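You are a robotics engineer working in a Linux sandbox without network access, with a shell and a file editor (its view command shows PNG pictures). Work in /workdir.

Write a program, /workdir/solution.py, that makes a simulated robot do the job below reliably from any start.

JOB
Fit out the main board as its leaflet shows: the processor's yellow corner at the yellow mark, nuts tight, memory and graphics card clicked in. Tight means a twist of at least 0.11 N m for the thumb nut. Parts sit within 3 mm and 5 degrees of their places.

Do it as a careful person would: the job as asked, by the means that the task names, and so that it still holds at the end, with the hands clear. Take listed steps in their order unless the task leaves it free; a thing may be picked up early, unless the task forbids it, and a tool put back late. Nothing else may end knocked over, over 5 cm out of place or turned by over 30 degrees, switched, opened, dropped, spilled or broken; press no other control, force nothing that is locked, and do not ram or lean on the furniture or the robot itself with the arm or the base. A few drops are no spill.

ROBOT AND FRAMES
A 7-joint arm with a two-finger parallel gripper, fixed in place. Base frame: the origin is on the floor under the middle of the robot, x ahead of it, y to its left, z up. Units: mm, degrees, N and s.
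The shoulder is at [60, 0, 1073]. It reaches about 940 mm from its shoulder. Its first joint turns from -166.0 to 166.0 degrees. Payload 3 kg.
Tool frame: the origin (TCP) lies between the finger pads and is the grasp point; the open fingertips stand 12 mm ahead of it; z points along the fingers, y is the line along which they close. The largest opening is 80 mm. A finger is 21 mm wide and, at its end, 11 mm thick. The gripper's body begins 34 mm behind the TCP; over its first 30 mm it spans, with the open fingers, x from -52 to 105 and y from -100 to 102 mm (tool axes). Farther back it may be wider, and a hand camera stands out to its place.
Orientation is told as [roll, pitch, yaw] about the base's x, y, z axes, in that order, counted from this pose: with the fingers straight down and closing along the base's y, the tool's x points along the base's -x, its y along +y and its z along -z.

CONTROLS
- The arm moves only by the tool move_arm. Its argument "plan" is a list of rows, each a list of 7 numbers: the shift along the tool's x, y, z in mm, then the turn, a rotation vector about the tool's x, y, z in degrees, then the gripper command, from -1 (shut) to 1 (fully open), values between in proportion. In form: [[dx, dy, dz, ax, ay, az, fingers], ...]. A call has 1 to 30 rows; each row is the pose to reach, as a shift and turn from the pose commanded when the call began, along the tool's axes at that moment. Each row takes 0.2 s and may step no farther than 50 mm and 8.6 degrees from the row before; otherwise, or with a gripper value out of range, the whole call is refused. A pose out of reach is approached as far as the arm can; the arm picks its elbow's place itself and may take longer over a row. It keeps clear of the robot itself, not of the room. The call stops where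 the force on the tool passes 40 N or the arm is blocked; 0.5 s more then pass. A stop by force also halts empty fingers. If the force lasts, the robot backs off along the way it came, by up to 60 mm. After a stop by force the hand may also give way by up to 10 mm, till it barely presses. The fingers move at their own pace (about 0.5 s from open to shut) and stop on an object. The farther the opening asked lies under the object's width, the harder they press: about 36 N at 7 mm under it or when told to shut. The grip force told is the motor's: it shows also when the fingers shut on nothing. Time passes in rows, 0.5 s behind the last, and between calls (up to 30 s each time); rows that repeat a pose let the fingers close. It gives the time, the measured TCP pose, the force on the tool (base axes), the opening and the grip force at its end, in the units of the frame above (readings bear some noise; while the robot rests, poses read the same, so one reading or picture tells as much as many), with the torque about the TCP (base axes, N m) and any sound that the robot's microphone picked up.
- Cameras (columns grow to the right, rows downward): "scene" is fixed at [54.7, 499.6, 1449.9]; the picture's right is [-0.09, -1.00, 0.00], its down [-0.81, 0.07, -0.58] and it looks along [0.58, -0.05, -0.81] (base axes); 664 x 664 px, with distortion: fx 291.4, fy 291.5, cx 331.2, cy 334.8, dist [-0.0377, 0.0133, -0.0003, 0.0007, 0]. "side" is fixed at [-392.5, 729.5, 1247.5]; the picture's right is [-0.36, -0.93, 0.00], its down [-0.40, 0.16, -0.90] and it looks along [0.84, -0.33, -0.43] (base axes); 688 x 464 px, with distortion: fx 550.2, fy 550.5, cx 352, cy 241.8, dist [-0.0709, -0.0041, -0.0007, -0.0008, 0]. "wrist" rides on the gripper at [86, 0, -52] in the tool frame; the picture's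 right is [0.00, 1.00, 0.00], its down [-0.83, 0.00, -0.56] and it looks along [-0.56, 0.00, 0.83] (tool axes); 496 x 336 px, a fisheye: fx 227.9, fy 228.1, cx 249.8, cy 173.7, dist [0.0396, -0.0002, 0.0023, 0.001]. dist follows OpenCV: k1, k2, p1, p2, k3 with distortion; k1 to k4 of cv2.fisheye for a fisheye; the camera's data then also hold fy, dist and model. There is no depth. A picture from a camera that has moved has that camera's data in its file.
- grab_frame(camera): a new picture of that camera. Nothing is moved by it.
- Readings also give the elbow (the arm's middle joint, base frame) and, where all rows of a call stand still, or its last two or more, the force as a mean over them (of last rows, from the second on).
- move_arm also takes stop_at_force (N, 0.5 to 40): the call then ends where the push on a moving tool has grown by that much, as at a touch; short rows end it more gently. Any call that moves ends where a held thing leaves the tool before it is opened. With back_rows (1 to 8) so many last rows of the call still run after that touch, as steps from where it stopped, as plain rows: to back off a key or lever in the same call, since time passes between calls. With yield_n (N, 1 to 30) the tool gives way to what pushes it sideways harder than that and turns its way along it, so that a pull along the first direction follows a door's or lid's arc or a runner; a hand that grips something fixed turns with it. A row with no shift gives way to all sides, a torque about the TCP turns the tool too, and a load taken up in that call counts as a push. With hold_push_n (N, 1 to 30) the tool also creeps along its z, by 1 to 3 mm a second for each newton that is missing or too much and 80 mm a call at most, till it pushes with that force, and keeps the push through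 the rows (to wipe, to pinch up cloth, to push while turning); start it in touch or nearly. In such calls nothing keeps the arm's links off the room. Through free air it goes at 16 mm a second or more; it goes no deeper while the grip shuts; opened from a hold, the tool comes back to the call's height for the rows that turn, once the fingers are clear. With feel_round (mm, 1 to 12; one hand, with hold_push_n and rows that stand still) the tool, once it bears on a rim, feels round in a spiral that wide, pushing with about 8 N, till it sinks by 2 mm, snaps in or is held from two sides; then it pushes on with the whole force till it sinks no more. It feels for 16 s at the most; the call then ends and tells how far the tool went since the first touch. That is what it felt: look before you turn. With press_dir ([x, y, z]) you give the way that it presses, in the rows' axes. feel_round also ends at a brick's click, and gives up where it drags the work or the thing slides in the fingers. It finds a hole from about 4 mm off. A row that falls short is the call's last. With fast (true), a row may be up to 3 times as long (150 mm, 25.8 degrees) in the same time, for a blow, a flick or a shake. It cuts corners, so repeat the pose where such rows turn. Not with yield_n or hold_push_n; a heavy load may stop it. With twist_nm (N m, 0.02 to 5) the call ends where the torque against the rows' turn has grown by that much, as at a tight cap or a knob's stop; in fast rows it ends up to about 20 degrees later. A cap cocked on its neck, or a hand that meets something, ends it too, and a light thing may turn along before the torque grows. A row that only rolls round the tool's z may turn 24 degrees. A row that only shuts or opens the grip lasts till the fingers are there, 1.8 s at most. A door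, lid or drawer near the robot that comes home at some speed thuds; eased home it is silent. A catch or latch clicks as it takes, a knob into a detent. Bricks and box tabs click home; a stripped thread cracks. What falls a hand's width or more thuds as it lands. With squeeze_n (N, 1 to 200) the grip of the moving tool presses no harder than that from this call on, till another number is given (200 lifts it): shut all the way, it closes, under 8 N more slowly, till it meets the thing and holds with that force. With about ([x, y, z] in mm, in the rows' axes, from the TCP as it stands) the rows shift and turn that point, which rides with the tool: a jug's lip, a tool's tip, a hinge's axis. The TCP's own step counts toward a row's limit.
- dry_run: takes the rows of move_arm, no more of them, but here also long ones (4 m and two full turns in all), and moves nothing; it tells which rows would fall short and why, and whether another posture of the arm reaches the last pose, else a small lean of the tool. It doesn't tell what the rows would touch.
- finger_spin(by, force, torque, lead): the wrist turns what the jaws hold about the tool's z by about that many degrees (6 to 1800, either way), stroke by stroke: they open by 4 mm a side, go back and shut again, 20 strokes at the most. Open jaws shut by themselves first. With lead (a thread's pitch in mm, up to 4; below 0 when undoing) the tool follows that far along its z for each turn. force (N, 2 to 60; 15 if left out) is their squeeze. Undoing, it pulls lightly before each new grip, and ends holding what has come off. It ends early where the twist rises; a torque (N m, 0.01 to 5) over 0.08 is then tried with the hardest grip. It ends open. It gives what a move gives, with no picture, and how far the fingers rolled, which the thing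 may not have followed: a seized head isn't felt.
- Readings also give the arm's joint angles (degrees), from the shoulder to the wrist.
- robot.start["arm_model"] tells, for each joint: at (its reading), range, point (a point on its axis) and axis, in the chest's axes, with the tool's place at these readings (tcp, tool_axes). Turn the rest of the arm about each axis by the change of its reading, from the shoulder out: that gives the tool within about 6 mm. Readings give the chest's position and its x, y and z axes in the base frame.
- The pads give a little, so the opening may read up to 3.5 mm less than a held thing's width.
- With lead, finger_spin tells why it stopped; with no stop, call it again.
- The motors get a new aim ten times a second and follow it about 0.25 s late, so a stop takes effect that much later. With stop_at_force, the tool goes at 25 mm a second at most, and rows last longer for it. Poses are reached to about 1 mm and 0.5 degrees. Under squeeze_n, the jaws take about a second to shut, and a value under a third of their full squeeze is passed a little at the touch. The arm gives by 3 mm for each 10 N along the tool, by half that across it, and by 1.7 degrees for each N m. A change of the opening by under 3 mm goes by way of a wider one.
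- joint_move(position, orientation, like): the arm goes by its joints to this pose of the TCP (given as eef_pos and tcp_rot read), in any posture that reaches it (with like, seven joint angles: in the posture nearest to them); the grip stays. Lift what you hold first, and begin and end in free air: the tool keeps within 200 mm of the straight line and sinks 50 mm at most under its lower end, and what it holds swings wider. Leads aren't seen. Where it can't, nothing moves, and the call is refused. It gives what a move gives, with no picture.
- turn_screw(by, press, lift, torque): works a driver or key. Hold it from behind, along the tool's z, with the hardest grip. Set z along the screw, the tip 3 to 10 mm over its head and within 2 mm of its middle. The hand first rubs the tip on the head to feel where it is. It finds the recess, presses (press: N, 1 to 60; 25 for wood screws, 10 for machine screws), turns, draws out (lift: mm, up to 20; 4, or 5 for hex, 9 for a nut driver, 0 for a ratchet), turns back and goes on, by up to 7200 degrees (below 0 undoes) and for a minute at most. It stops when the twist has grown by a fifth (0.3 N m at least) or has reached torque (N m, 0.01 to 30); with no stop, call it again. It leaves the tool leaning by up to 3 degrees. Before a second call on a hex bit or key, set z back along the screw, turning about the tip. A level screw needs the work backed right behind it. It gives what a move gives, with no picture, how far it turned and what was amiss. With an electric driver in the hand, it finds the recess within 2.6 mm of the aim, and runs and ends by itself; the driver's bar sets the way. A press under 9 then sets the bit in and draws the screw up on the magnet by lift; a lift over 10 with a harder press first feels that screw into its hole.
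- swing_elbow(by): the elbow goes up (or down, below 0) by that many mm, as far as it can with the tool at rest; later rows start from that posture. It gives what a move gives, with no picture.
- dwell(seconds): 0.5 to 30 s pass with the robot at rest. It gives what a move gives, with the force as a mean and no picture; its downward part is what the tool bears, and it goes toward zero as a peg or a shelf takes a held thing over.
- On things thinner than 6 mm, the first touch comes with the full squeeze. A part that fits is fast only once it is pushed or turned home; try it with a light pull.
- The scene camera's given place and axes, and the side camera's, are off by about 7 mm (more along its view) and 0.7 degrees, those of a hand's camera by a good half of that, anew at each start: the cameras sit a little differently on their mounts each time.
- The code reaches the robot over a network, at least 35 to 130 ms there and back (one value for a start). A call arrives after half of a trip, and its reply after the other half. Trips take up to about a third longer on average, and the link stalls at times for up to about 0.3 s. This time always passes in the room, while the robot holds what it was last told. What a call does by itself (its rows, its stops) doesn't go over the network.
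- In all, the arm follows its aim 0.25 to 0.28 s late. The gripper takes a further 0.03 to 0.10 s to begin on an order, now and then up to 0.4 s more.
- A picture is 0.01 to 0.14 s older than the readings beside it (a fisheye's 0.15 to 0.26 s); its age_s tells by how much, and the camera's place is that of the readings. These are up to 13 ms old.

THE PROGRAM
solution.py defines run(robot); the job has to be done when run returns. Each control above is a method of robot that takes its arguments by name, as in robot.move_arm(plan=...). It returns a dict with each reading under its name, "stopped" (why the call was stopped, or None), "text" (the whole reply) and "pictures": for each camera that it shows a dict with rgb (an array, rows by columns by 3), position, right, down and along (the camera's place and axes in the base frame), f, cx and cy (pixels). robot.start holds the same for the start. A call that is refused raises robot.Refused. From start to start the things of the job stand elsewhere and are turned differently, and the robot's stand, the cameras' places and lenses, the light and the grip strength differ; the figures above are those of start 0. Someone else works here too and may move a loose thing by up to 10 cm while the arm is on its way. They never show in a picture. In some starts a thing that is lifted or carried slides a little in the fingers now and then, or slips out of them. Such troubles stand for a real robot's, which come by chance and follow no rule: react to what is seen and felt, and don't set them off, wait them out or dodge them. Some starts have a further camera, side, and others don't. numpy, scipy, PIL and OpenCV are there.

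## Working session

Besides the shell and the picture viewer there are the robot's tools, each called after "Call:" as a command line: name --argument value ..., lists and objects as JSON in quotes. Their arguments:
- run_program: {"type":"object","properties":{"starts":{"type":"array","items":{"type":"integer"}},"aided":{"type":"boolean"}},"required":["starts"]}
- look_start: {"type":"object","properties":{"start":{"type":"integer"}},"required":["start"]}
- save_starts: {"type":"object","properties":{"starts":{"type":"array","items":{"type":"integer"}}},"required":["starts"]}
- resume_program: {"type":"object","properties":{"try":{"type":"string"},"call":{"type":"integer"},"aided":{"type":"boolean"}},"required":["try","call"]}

Start 0 reads:
time: 0.0
eef_pos: [436.4, 212.2, 1060.1]
tcp_rot: [0.0, 0.0, 0.0]
contact_force: [-0.5, -0.2, 0.2]
moment: [0.0, -0.01, 0.01]
width: 79.9
gripper_force: 0.1
joint angles: [27.7, -19.2, 1.6, 140.9, 0.6, 58.3, 28.9]
elbow: [37.4, -11.8, 1396.4]
chest position: [0.2, 0.1, 1072.9]
chest axes: [[1.0, 0.0, 0.0], [0.0, 1.0, 0.0], [0.0, 0.0, 1.0]]
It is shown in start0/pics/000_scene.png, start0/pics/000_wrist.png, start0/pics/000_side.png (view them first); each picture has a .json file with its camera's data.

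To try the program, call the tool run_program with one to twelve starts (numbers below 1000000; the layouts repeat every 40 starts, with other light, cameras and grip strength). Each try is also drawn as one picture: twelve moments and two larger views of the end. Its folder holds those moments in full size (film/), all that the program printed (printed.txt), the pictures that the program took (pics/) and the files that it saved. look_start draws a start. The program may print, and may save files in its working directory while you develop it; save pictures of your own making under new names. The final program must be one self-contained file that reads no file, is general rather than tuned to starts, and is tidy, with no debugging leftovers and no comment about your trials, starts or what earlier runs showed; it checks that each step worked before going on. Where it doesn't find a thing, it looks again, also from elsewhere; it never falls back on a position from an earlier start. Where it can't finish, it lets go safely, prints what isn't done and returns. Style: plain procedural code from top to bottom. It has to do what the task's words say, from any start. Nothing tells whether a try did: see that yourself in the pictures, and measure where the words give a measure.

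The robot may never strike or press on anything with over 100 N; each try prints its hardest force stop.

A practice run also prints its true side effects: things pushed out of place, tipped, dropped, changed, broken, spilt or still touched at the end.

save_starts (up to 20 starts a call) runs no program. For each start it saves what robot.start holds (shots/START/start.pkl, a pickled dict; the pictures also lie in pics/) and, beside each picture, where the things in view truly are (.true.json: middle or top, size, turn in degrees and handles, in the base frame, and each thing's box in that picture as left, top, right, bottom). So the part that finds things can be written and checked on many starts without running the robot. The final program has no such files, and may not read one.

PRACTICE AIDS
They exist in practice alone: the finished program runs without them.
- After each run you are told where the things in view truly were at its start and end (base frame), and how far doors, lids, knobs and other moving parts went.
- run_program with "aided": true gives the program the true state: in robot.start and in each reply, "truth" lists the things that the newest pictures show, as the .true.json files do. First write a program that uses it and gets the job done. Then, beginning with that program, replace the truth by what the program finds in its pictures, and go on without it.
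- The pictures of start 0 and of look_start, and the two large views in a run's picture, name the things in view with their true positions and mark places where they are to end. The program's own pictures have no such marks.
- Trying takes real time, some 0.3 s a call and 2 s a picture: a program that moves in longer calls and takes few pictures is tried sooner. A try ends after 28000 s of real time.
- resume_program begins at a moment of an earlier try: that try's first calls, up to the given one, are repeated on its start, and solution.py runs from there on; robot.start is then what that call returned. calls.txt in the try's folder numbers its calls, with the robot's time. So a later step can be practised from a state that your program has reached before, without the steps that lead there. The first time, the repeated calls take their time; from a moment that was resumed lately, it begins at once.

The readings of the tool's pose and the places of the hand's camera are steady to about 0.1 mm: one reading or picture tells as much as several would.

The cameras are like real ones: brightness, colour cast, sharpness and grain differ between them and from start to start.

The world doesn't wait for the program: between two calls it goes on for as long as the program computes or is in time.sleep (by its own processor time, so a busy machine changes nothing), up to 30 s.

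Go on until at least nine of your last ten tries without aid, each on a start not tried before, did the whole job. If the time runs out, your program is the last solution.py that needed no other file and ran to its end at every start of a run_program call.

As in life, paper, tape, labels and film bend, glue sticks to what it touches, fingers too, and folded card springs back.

```bash
cd /workdir; ls -laR . | head -50; cat start0/pics/*.json | head -150; nproc; free -g; python3 -c "import cv2, numpy, scipy; print(cv2.__version__, numpy.__version__, scipy.__version__)"
```

```text
.:
total 16
drwxr-xr-x  4 agent agent 4096 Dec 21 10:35 .
drwxr-xr-x 22 root  root  4096 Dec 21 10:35 ..
drwxr-xr-x  2 agent agent 4096 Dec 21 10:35 pics
drwxr-xr-x  3 agent agent 4096 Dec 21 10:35 start0

./pics:
total 8
drwxr-xr-x 2 agent agent 4096 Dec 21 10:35 .
drwxr-xr-x 4 agent agent 4096 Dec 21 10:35 ..

./start0:
total 12
drwxr-xr-x 3 agent agent 4096 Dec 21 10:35 .
drwxr-xr-x 4 agent agent 4096 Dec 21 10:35 ..
drwxr-xr-x 2 agent agent 4096 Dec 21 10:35 pics

./start0/pics:
total 1296
drwxr-xr-x 2 agent agent   4096 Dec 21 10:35 .
drwxr-xr-x 3 agent agent   4096 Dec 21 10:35 ..
-rw-r--r-- 1 agent agent    275 Jan  1  1970 000_scene.json
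-rw-r--r-- 1 agent agent 593049 Jan  1  1970 000_scene.png
-rw-r--r-- 1 agent agent    278 Jan  1  1970 000_side.json
-rw-r--r-- 1 agent agent 453598 Jan  1  1970 000_side.png
-rw-r--r-- 1 agent agent    256 Jan  1  1970 000_wrist.json
-rw-r--r-- 1 agent agent 255850 Jan  1  1970 000_wrist.png
{"position": [54.7, 499.6, 1449.9], "right": [-0.0902, -0.9959, 0.0], "down": [-0.8102, 0.0734, -0.5816], "along": [0.5792, -0.0524, -0.8135], "f": 291.4, "cx": 331.2, "cy": 334.8, "fy": 291.5, "dist": [-0.0377, 0.0133, -0.0003, 0.0007, 0], "model": "radial", "age_s": 0.102}{"position": [-392.5, 729.5, 1247.5], "right": [-0.3619, -0.9322, 0.0], "down": [-0.4037, 0.1567, -0.9014], "along": [0.8403, -0.3262, -0.433], "f": 550.2, "cx": 352.0, "cy": 241.8, "fy": 550.5, "dist": [-0.0709, -0.0041, -0.0007, -0.0008, 0], "model": "radial", "age_s": 0.107}{"position": [349.4, 211.8, 1112.4], "right": [0.0, 1.0, 0.0], "down": [0.8275, -0.0, 0.5614], "along": [0.5614, -0.0, -0.8275], "f": 227.9, "cx": 249.8, "cy": 173.7, "fy": 228.1, "dist": [0.0396, -0.0002, 0.0023, 0.001], "model": "fisheye", "age_s": 0.21}2
               total        used        free      shared  buff/cache   available
Mem:               3           0           3           0           0           3
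Swap:              0           0           0
4.12.0 2.3.5 1.16.1
```

View /workdir/start0/pics/000_scene.png

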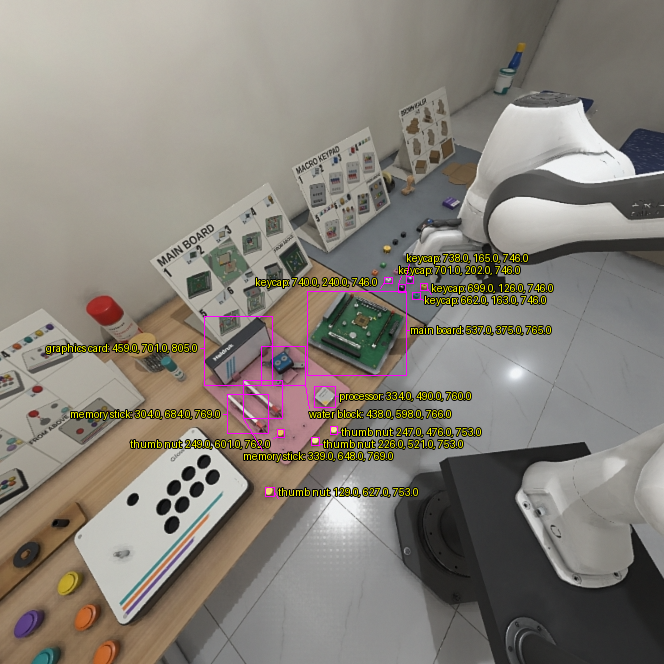

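View /workdir/start0/pics/000_wrist.png

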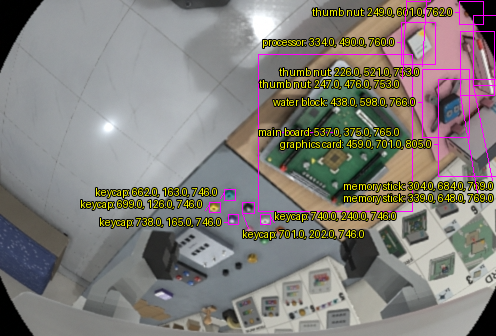

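View /workdir/start0/pics/000_side.png

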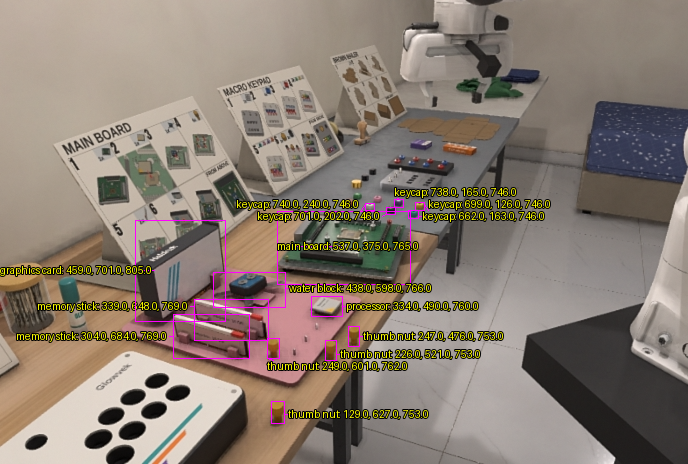

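Call:
save_starts --starts '[0,1,2,3,4,5,6,7,8,9,10,11,12,13,14,15,16,17,18,19]'

```text
shots/0: start.pkl, pics/000_scene.true.json, pics/000_wrist.true.json, pics/000_side.true.json
shots/1: start.pkl, pics/000_scene.true.json, pics/000_wrist.true.json, pics/000_side.true.json
shots/2: start.pkl, pics/000_scene.true.json, pics/000_wrist.true.json, pics/000_side.true.json
shots/3: start.pkl, pics/000_scene.true.json, pics/000_wrist.true.json, pics/000_side.true.json
shots/4: start.pkl, pics/000_scene.true.json, pics/000_wrist.true.json, pics/000_side.true.json
shots/5: start.pkl, pics/000_scene.true.json, pics/000_wrist.true.json, pics/000_side.true.json
shots/6: start.pkl, pics/000_scene.true.json, pics/000_wrist.true.json, pics/000_side.true.json
shots/7: start.pkl, pics/000_scene.true.json, pics/000_wrist.true.json, pics/000_side.true.json
shots/8: start.pkl, pics/000_scene.true.json, pics/000_wrist.true.json, pics/000_side.true.json
shots/9: start.pkl, pics/000_scene.true.json, pics/000_wrist.true.json, pics/000_side.true.json
shots/10: start.pkl, pics/000_scene.true.json, pics/000_wrist.true.json, pics/000_side.true.json
shots/11: start.pkl, pics/000_scene.true.json, pics/000_wrist.true.json, pics/000_side.true.json
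shots/12: start.pkl, pics/000_scene.true.json, pics/000_wrist.true.json, pics/000_side.true.json
shots/13: start.pkl, pics/000_scene.true.json, pics/000_wrist.true.json, pics/000_side.true.json
shots/14: start.pkl, pics/000_scene.true.json, pics/000_wrist.true.json, pics/000_side.true.json
shots/15: start.pkl, pics/000_scene.true.json, pics/000_wrist.true.json, pics/000_side.true.json
shots/16: start.pkl, pics/000_scene.true.json, pics/000_wrist.true.json, pics/000_side.true.json
shots/17: start.pkl, pics/000_scene.true.json, pics/000_wrist.true.json, pics/000_side.true.json
shots/18: start.pkl, pics/000_scene.true.json, pics/000_wrist.true.json, pics/000_side.true.json
shots/19: start.pkl, pics/000_scene.true.json, pics/000_wrist.true.json, pics/000_side.true.json
```

```bash
cd /workdir; ls -R shots | head -40; ls pics | head
```

```text
shots:
0
1
10
11
12
13
14
15
16
17
18
19
2
3
4
5
6
7
8
9

shots/0:
pics
start.pkl

shots/0/pics:
000_scene.json
000_scene.png
000_scene.true.json
000_side.json
000_side.png
000_side.true.json
000_wrist.json
000_wrist.png
000_wrist.true.json

shots/1:
pics
start.pkl
```

```bash
cd /workdir; cat shots/0/pics/000_scene.true.json; echo; python3 -c "
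import pickle
s=pickle.load(open('shots/0/start.pkl','rb'))
for k,v in s.items():
    if k=='pictures':
        for c,p in v.items(): print(c,{a:(b if a!='rgb' else b.shape) for a,b in p.items()})
    else: print(k,v)
"
```

```text
{"time_s": 0.0, "things": [{"name": "main board", "centre": [537.0, 375.0, 765.0], "size": [225.0, 225.0, 50.0], "yaw": 55.0, "tilt": 0, "foot_top_z": [740.0, 790.0], "box": [307, 291, 406, 375]}, {"name": "processor", "centre": [334.0, 490.0, 760.0], "size": [40.0, 40.0, 4.0], "yaw": -45.0, "tilt": 0, "foot_top_z": [758.0, 762.0], "box": [314, 386, 335, 407]}, {"name": "water block", "centre": [438.0, 598.0, 766.0], "size": [93.0, 93.0, 24.0], "yaw": 124.0, "tilt": 8, "foot_top_z": [746.0, 786.0], "box": [261, 346, 305, 385]}, {"name": "thumb nut", "centre": [249.0, 601.0, 762.0], "size": [16.0, 16.0, 26.0], "yaw": -124.0, "tilt": 0, "foot_top_z": [749.0, 775.0], "box": [277, 429, 284, 437]}, {"name": "thumb nut", "centre": [129.0, 627.0, 753.0], "size": [16.0, 16.0, 26.0], "yaw": -144.0, "tilt": 0, "foot_top_z": [740.0, 766.0], "box": [265, 487, 274, 496]}, {"name": "thumb nut", "centre": [226.0, 521.0, 753.0], "size": [16.0, 16.0, 26.0], "yaw": -116.0, "tilt": 0, "foot_top_z": [740.0, 766.0], "box": [311, 437, 319, 445]}, {"name": "thumb nut", "centre": [247.0, 476.0, 753.0], "size": [16.0, 16.0, 26.0], "yaw": -78.0, "tilt": 0, "foot_top_z": [740.0, 766.0], "box": [330, 426, 337, 434]}, {"name": "memory stick", "centre": [304.0, 684.0, 769.0], "size": [7.0, 133.0, 41.0], "yaw": -45.0, "tilt": 2, "foot_top_z": [749.0, 790.0], "box": [227, 394, 268, 433]}, {"name": "memory stick", "centre": [339.0, 648.0, 769.0], "size": [7.0, 133.0, 41.0], "yaw": -45.0, "tilt": 2, "foot_top_z": [749.0, 790.0], "box": [243, 380, 282, 418]}, {"name": "graphics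 card", "centre": [459.0, 701.0, 805.0], "size": [172.0, 37.0, 112.0], "yaw": -45.0, "tilt": 0, "foot_top_z": [749.0, 861.0], "box": [204, 316, 272, 385]}, {"name": "keycap", "centre": [662.0, 163.0, 746.0], "size": [18.0, 18.0, 12.0], "yaw": -50.0, "tilt": 0, "foot_top_z": [740.0, 751.0], "box": [412, 292, 420, 299]}, {"name": "keycap", "centre": [701.0, 202.0, 746.0], "size": [18.0, 18.0, 12.0], "yaw": -39.0, "tilt": 0, "foot_top_z": [740.0, 751.0], "box": [398, 284, 405, 292]}, {"name": "keycap", "centre": [699.0, 126.0, 746.0], "size": [18.0, 18.0, 12.0], "yaw": -42.0, "tilt": 0, "foot_top_z": [740.0, 751.0], "box": [420, 283, 427, 290]}, {"name": "keycap", "centre": [740.0, 240.0, 746.0], "size": [18.0, 18.0, 12.0], "yaw": -50.0, "tilt": 0, "foot_top_z": [740.0, 751.0], "box": [384, 277, 392, 283]}, {"name": "keycap", "centre": [738.0, 165.0, 746.0], "size": [18.0, 18.0, 12.0], "yaw": -45.0, "tilt": 0, "foot_top_z": [740.0, 751.0], "box": [406, 276, 413, 283]}]}
stopped None
text time: 0.0
eef_pos: [436.4, 212.2, 1060.1]
tcp_rot: [0.0, 0.0, 0.0]
contact_force: [-0.5, -0.2, 0.2]
moment: [0.0, -0.01, 0.01]
width: 79.9
gripper_force: 0.1
joint angles: [27.7, -19.2, 1.6, 140.9, 0.6, 58.3, 28.9]
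elbow: [37.4, -11.8, 1396.4]
chest position: [0.2, 0.1, 1072.9]
chest axes: [[1.0, 0.0, 0.0], [0.0, 1.0, 0.0], [0.0, 0.0, 1.0]]
time 0.0
eef_pos [436.4, 212.2, 1060.1]
tcp_rot [0.0, 0.0, 0.0]
contact_force [-0.5, -0.2, 0.2]
moment [0.0, -0.01, 0.01]
width 79.9
gripper_force 0.1
joint angles [27.7, -19.2, 1.6, 140.9, 0.6, 58.3, 28.9]
elbow [37.4, -11.8, 1396.4]
chest position [0.2, 0.1, 1072.9]
chest axes [[1.0, 0.0, 0.0], [0.0, 1.0, 0.0], [0.0, 0.0, 1.0]]
scene {'position': array([  54.7,  499.6, 1449.9]), 'right': array([-0.0902, -0.9959,  0.    ]), 'down': array([-0.8102,  0.0734, -0.5816]), 'along': array([ 0.5792, -0.0524, -0.8135]), 'f': 291.4, 'cx': 331.2, 'cy': 334.8, 'fy': 291.5, 'dist': array([-0.0377,  0.0133, -0.0003,  0.0007,  0.    ]), 'model': 'radial', 'age_s': 0.102, 'rgb': (664, 664, 3)}
wrist {'position': array([ 349.4,  211.8, 1112.4]), 'right': array([0., 1., 0.]), 'down': array([ 0.8275, -0.    ,  0.5614]), 'along': array([ 0.5614, -0.    , -0.8275]), 'f': 227.9, 'cx': 249.8, 'cy': 173.7, 'fy': 228.1, 'dist': array([ 0.0396, -0.0002,  0.0023,  0.001 ]), 'model': 'fisheye', 'age_s': 0.21, 'rgb': (336, 496, 3)}
side {'position': array([-392.5,  729.5, 1247.5]), 'right': array([-0.3619, -0.9322,  0.    ]), 'down': array([-0.4037,  0.1567, -0.9014]), 'along': array([ 0.8403, -0.3262, -0.433 ]), 'f': 550.2, 'cx': 352.0, 'cy': 241.8, 'fy': 550.5, 'dist': array([-0.0709, -0.0041, -0.0007, -0.0008,  0.    ]), 'model': 'radial', 'age_s': 0.107, 'rgb': (464, 688, 3)}
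arm_model {'at': [27.71, -19.23, 1.62, 140.89, 0.63, 58.32, 28.91], 'range': [[-164.0, 164.0], [-99.0, 99.0], [-164.0, 164.0], [6.0, 174.0], [-164.0, 164.0], [-33.0, 179.0], [-209.0, 119.0]], 'point': [[60.0, 0.0, 0.0], [60.0, 0.0, 0.0], [-32.1, -48.4, 298.4], [35.7, -10.1, 325.5], [359.3, 169.6, 194.1], [359.3, 169.6, 194.1], [436.3, 212.1, 87.1]], 'axis': [[0.0, 0.0, 1.0], [-0.4649, 0.8854, 0.0], [-0.2916, -0.1531, 0.9442], [-0.4884, 0.8726, -0.0093], [0.745, 0.4114, -0.5251], [-0.4834, 0.8754, 0.0], [0.0, 0.0001, -1.0]], 'slides': [False, False, False, False, False, False, False], 'tcp': [436.3, 212.1, -12.9], 'tool_axes': [[-1.0, 0.0001, 0.0], [0.0001, 1.0, 0.0001], [0.0, 0.0001, -1.0]]}
```

```bash
cd /workdir; python3 -c "
import cv2, numpy as np
ims=[cv2.imread(f'shots/{i}/pics/000_scene.png') for i in range(20)]
print([im.shape for im in ims])
ims=[cv2.resize(im,(500,500),interpolation=cv2.INTER_AREA) for im in ims]
cv2.imwrite('/tmp/m1.png',np.vstack([np.hstack(ims[r*4:r*4+4]) for r in range(3)]))
im=cv2.imread('shots/0/pics/000_side.png')
cv2.imwrite('/tmp/a.png',cv2.resize(im[80:440,40:430],None,fx=4,fy=4,interpolation=cv2.INTER_CUBIC))
"
```

```text
[(664, 664, 3), (664, 664, 3), (664, 664, 3), (664, 664, 3), (664, 664, 3), (664, 664, 3), (664, 664, 3), (664, 664, 3), (664, 664, 3), (664, 664, 3), (664, 664, 3), (664, 664, 3), (664, 664, 3), (664, 664, 3), (664, 664, 3), (664, 664, 3), (664, 664, 3), (664, 664, 3), (664, 664, 3), (664, 664, 3)]
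```

View /tmp/m1.png

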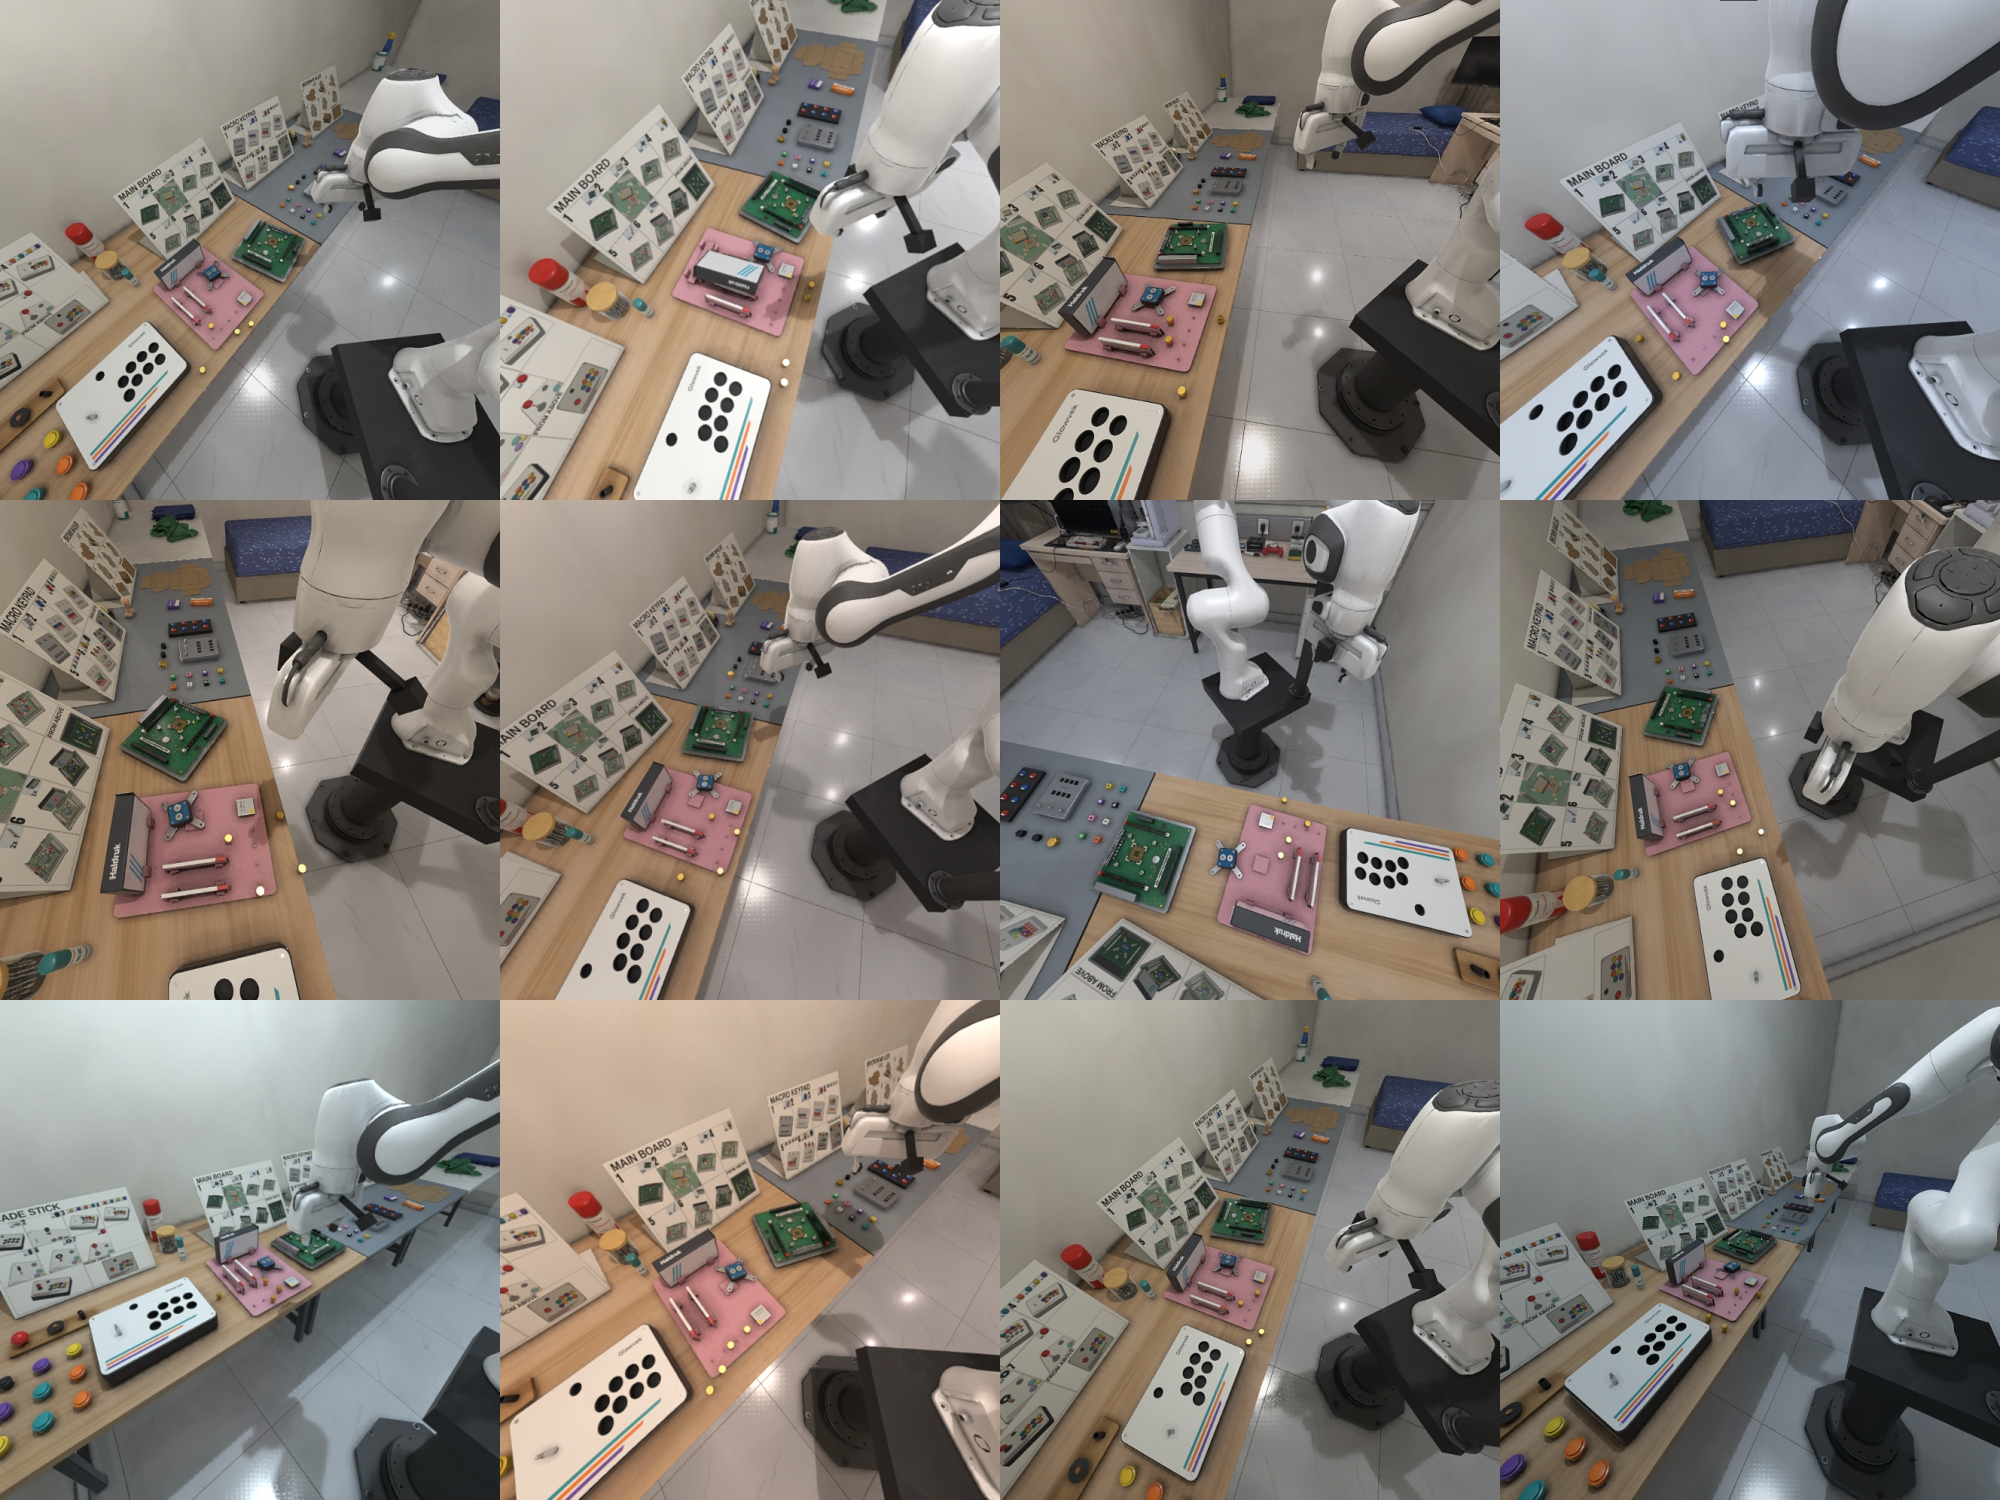

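View /tmp/a.png

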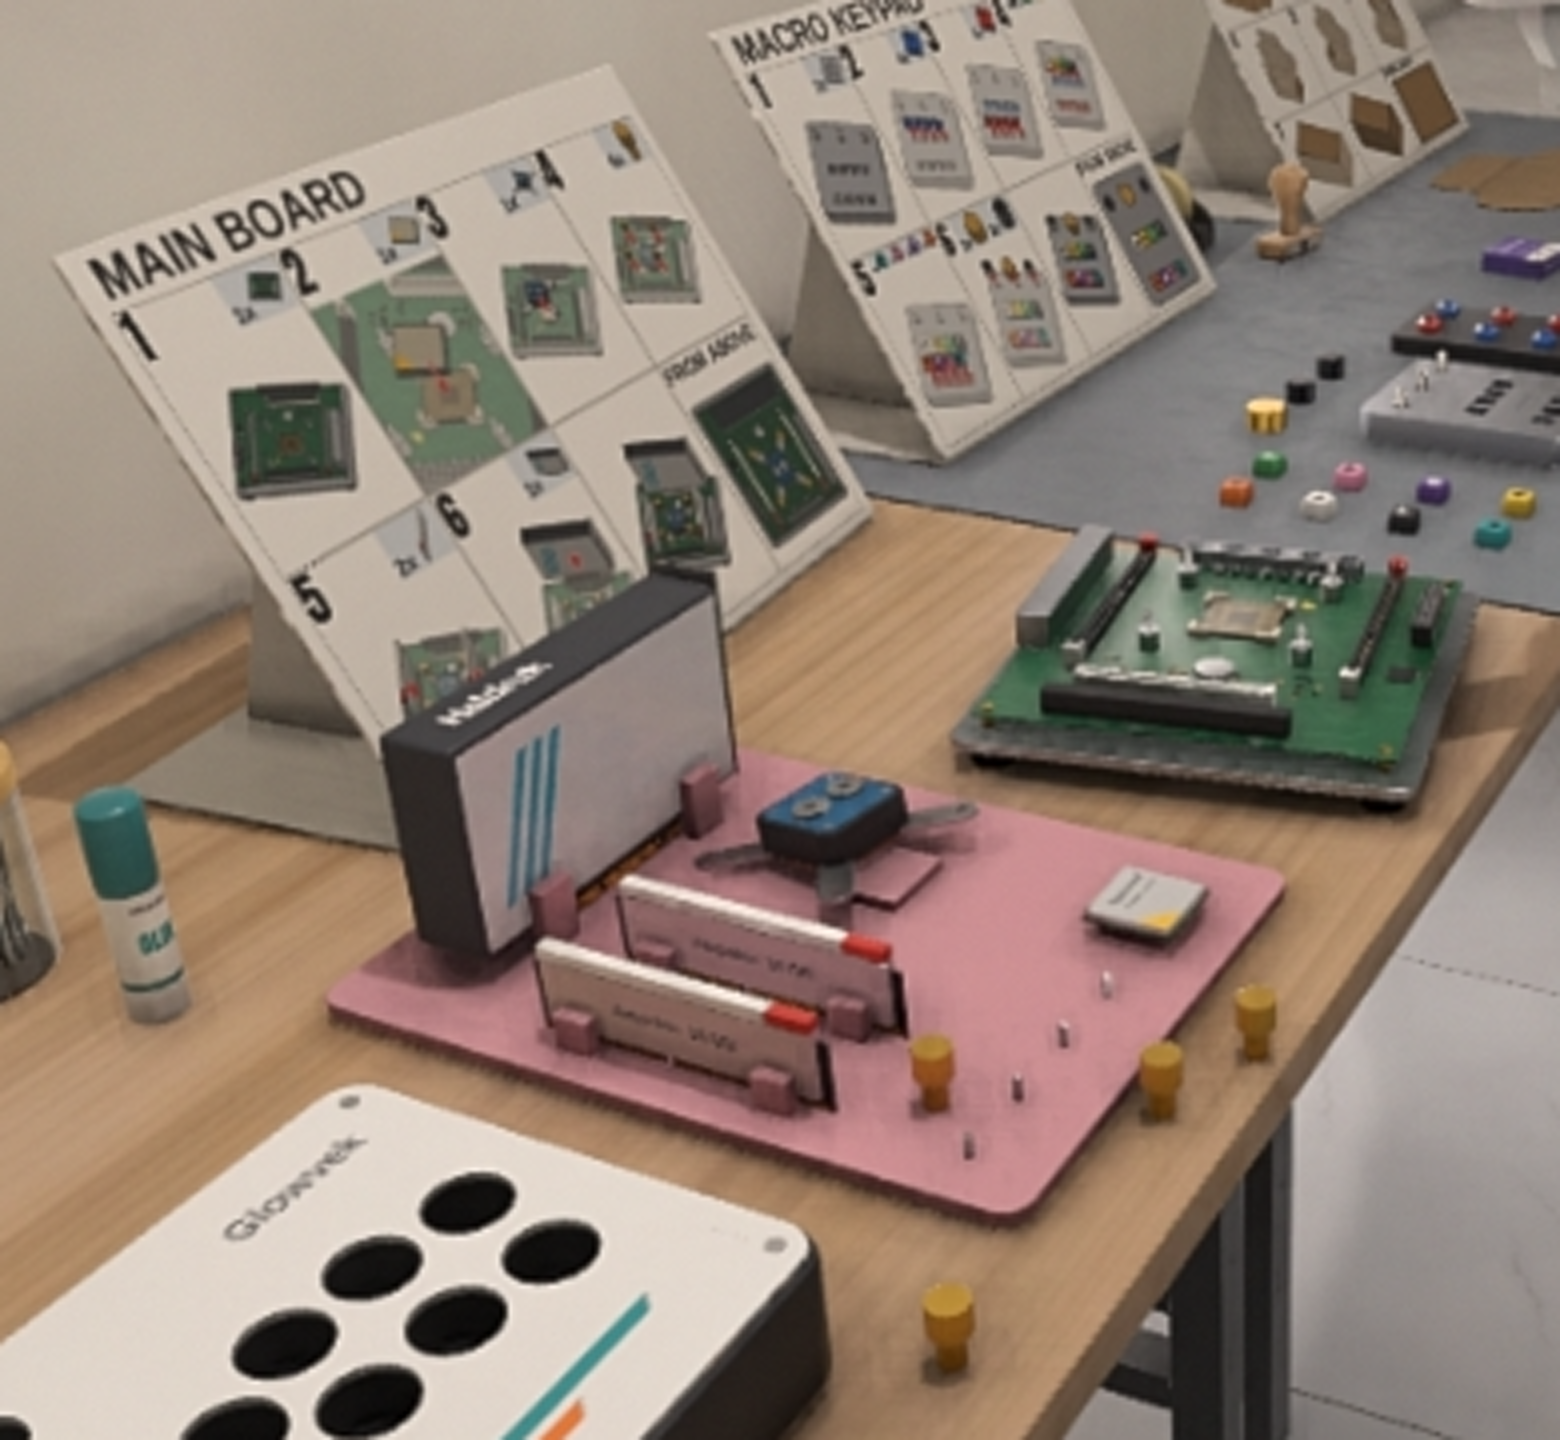

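Call:
save_starts --starts '[20,21,22,23,24,25,26,27,28,29,30,31,32,33,34,35,36,37,38,39]'

```text
shots/20: start.pkl, pics/000_scene.true.json, pics/000_wrist.true.json, pics/000_side.true.json
shots/21: start.pkl, pics/000_scene.true.json, pics/000_wrist.true.json, pics/000_side.true.json
shots/22: start.pkl, pics/000_scene.true.json, pics/000_wrist.true.json, pics/000_side.true.json
shots/23: start.pkl, pics/000_scene.true.json, pics/000_wrist.true.json, pics/000_side.true.json
shots/24: start.pkl, pics/000_scene.true.json, pics/000_wrist.true.json, pics/000_side.true.json
shots/25: start.pkl, pics/000_scene.true.json, pics/000_wrist.true.json, pics/000_side.true.json
shots/26: start.pkl, pics/000_scene.true.json, pics/000_wrist.true.json, pics/000_side.true.json
shots/27: start.pkl, pics/000_scene.true.json, pics/000_wrist.true.json, pics/000_side.true.json
shots/28: start.pkl, pics/000_scene.true.json, pics/000_wrist.true.json, pics/000_side.true.json
shots/29: start.pkl, pics/000_scene.true.json, pics/000_wrist.true.json, pics/000_side.true.json
shots/30: start.pkl, pics/000_scene.true.json, pics/000_wrist.true.json, pics/000_side.true.json
shots/31: start.pkl, pics/000_scene.true.json, pics/000_wrist.true.json, pics/000_side.true.json
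shots/32: start.pkl, pics/000_scene.true.json, pics/000_wrist.true.json, pics/000_side.true.json
shots/33: start.pkl, pics/000_scene.true.json, pics/000_wrist.true.json, pics/000_side.true.json
shots/34: start.pkl, pics/000_scene.true.json, pics/000_wrist.true.json, pics/000_side.true.json
shots/35: start.pkl, pics/000_scene.true.json, pics/000_wrist.true.json, pics/000_side.true.json
shots/36: start.pkl, pics/000_scene.true.json, pics/000_wrist.true.json, pics/000_side.true.json
shots/37: start.pkl, pics/000_scene.true.json, pics/000_wrist.true.json, pics/000_side.true.json
shots/38: start.pkl, pics/000_scene.true.json, pics/000_wrist.true.json, pics/000_side.true.json
shots/39: start.pkl, pics/000_scene.true.json, pics/000_wrist.true.json, pics/000_side.true.json
```

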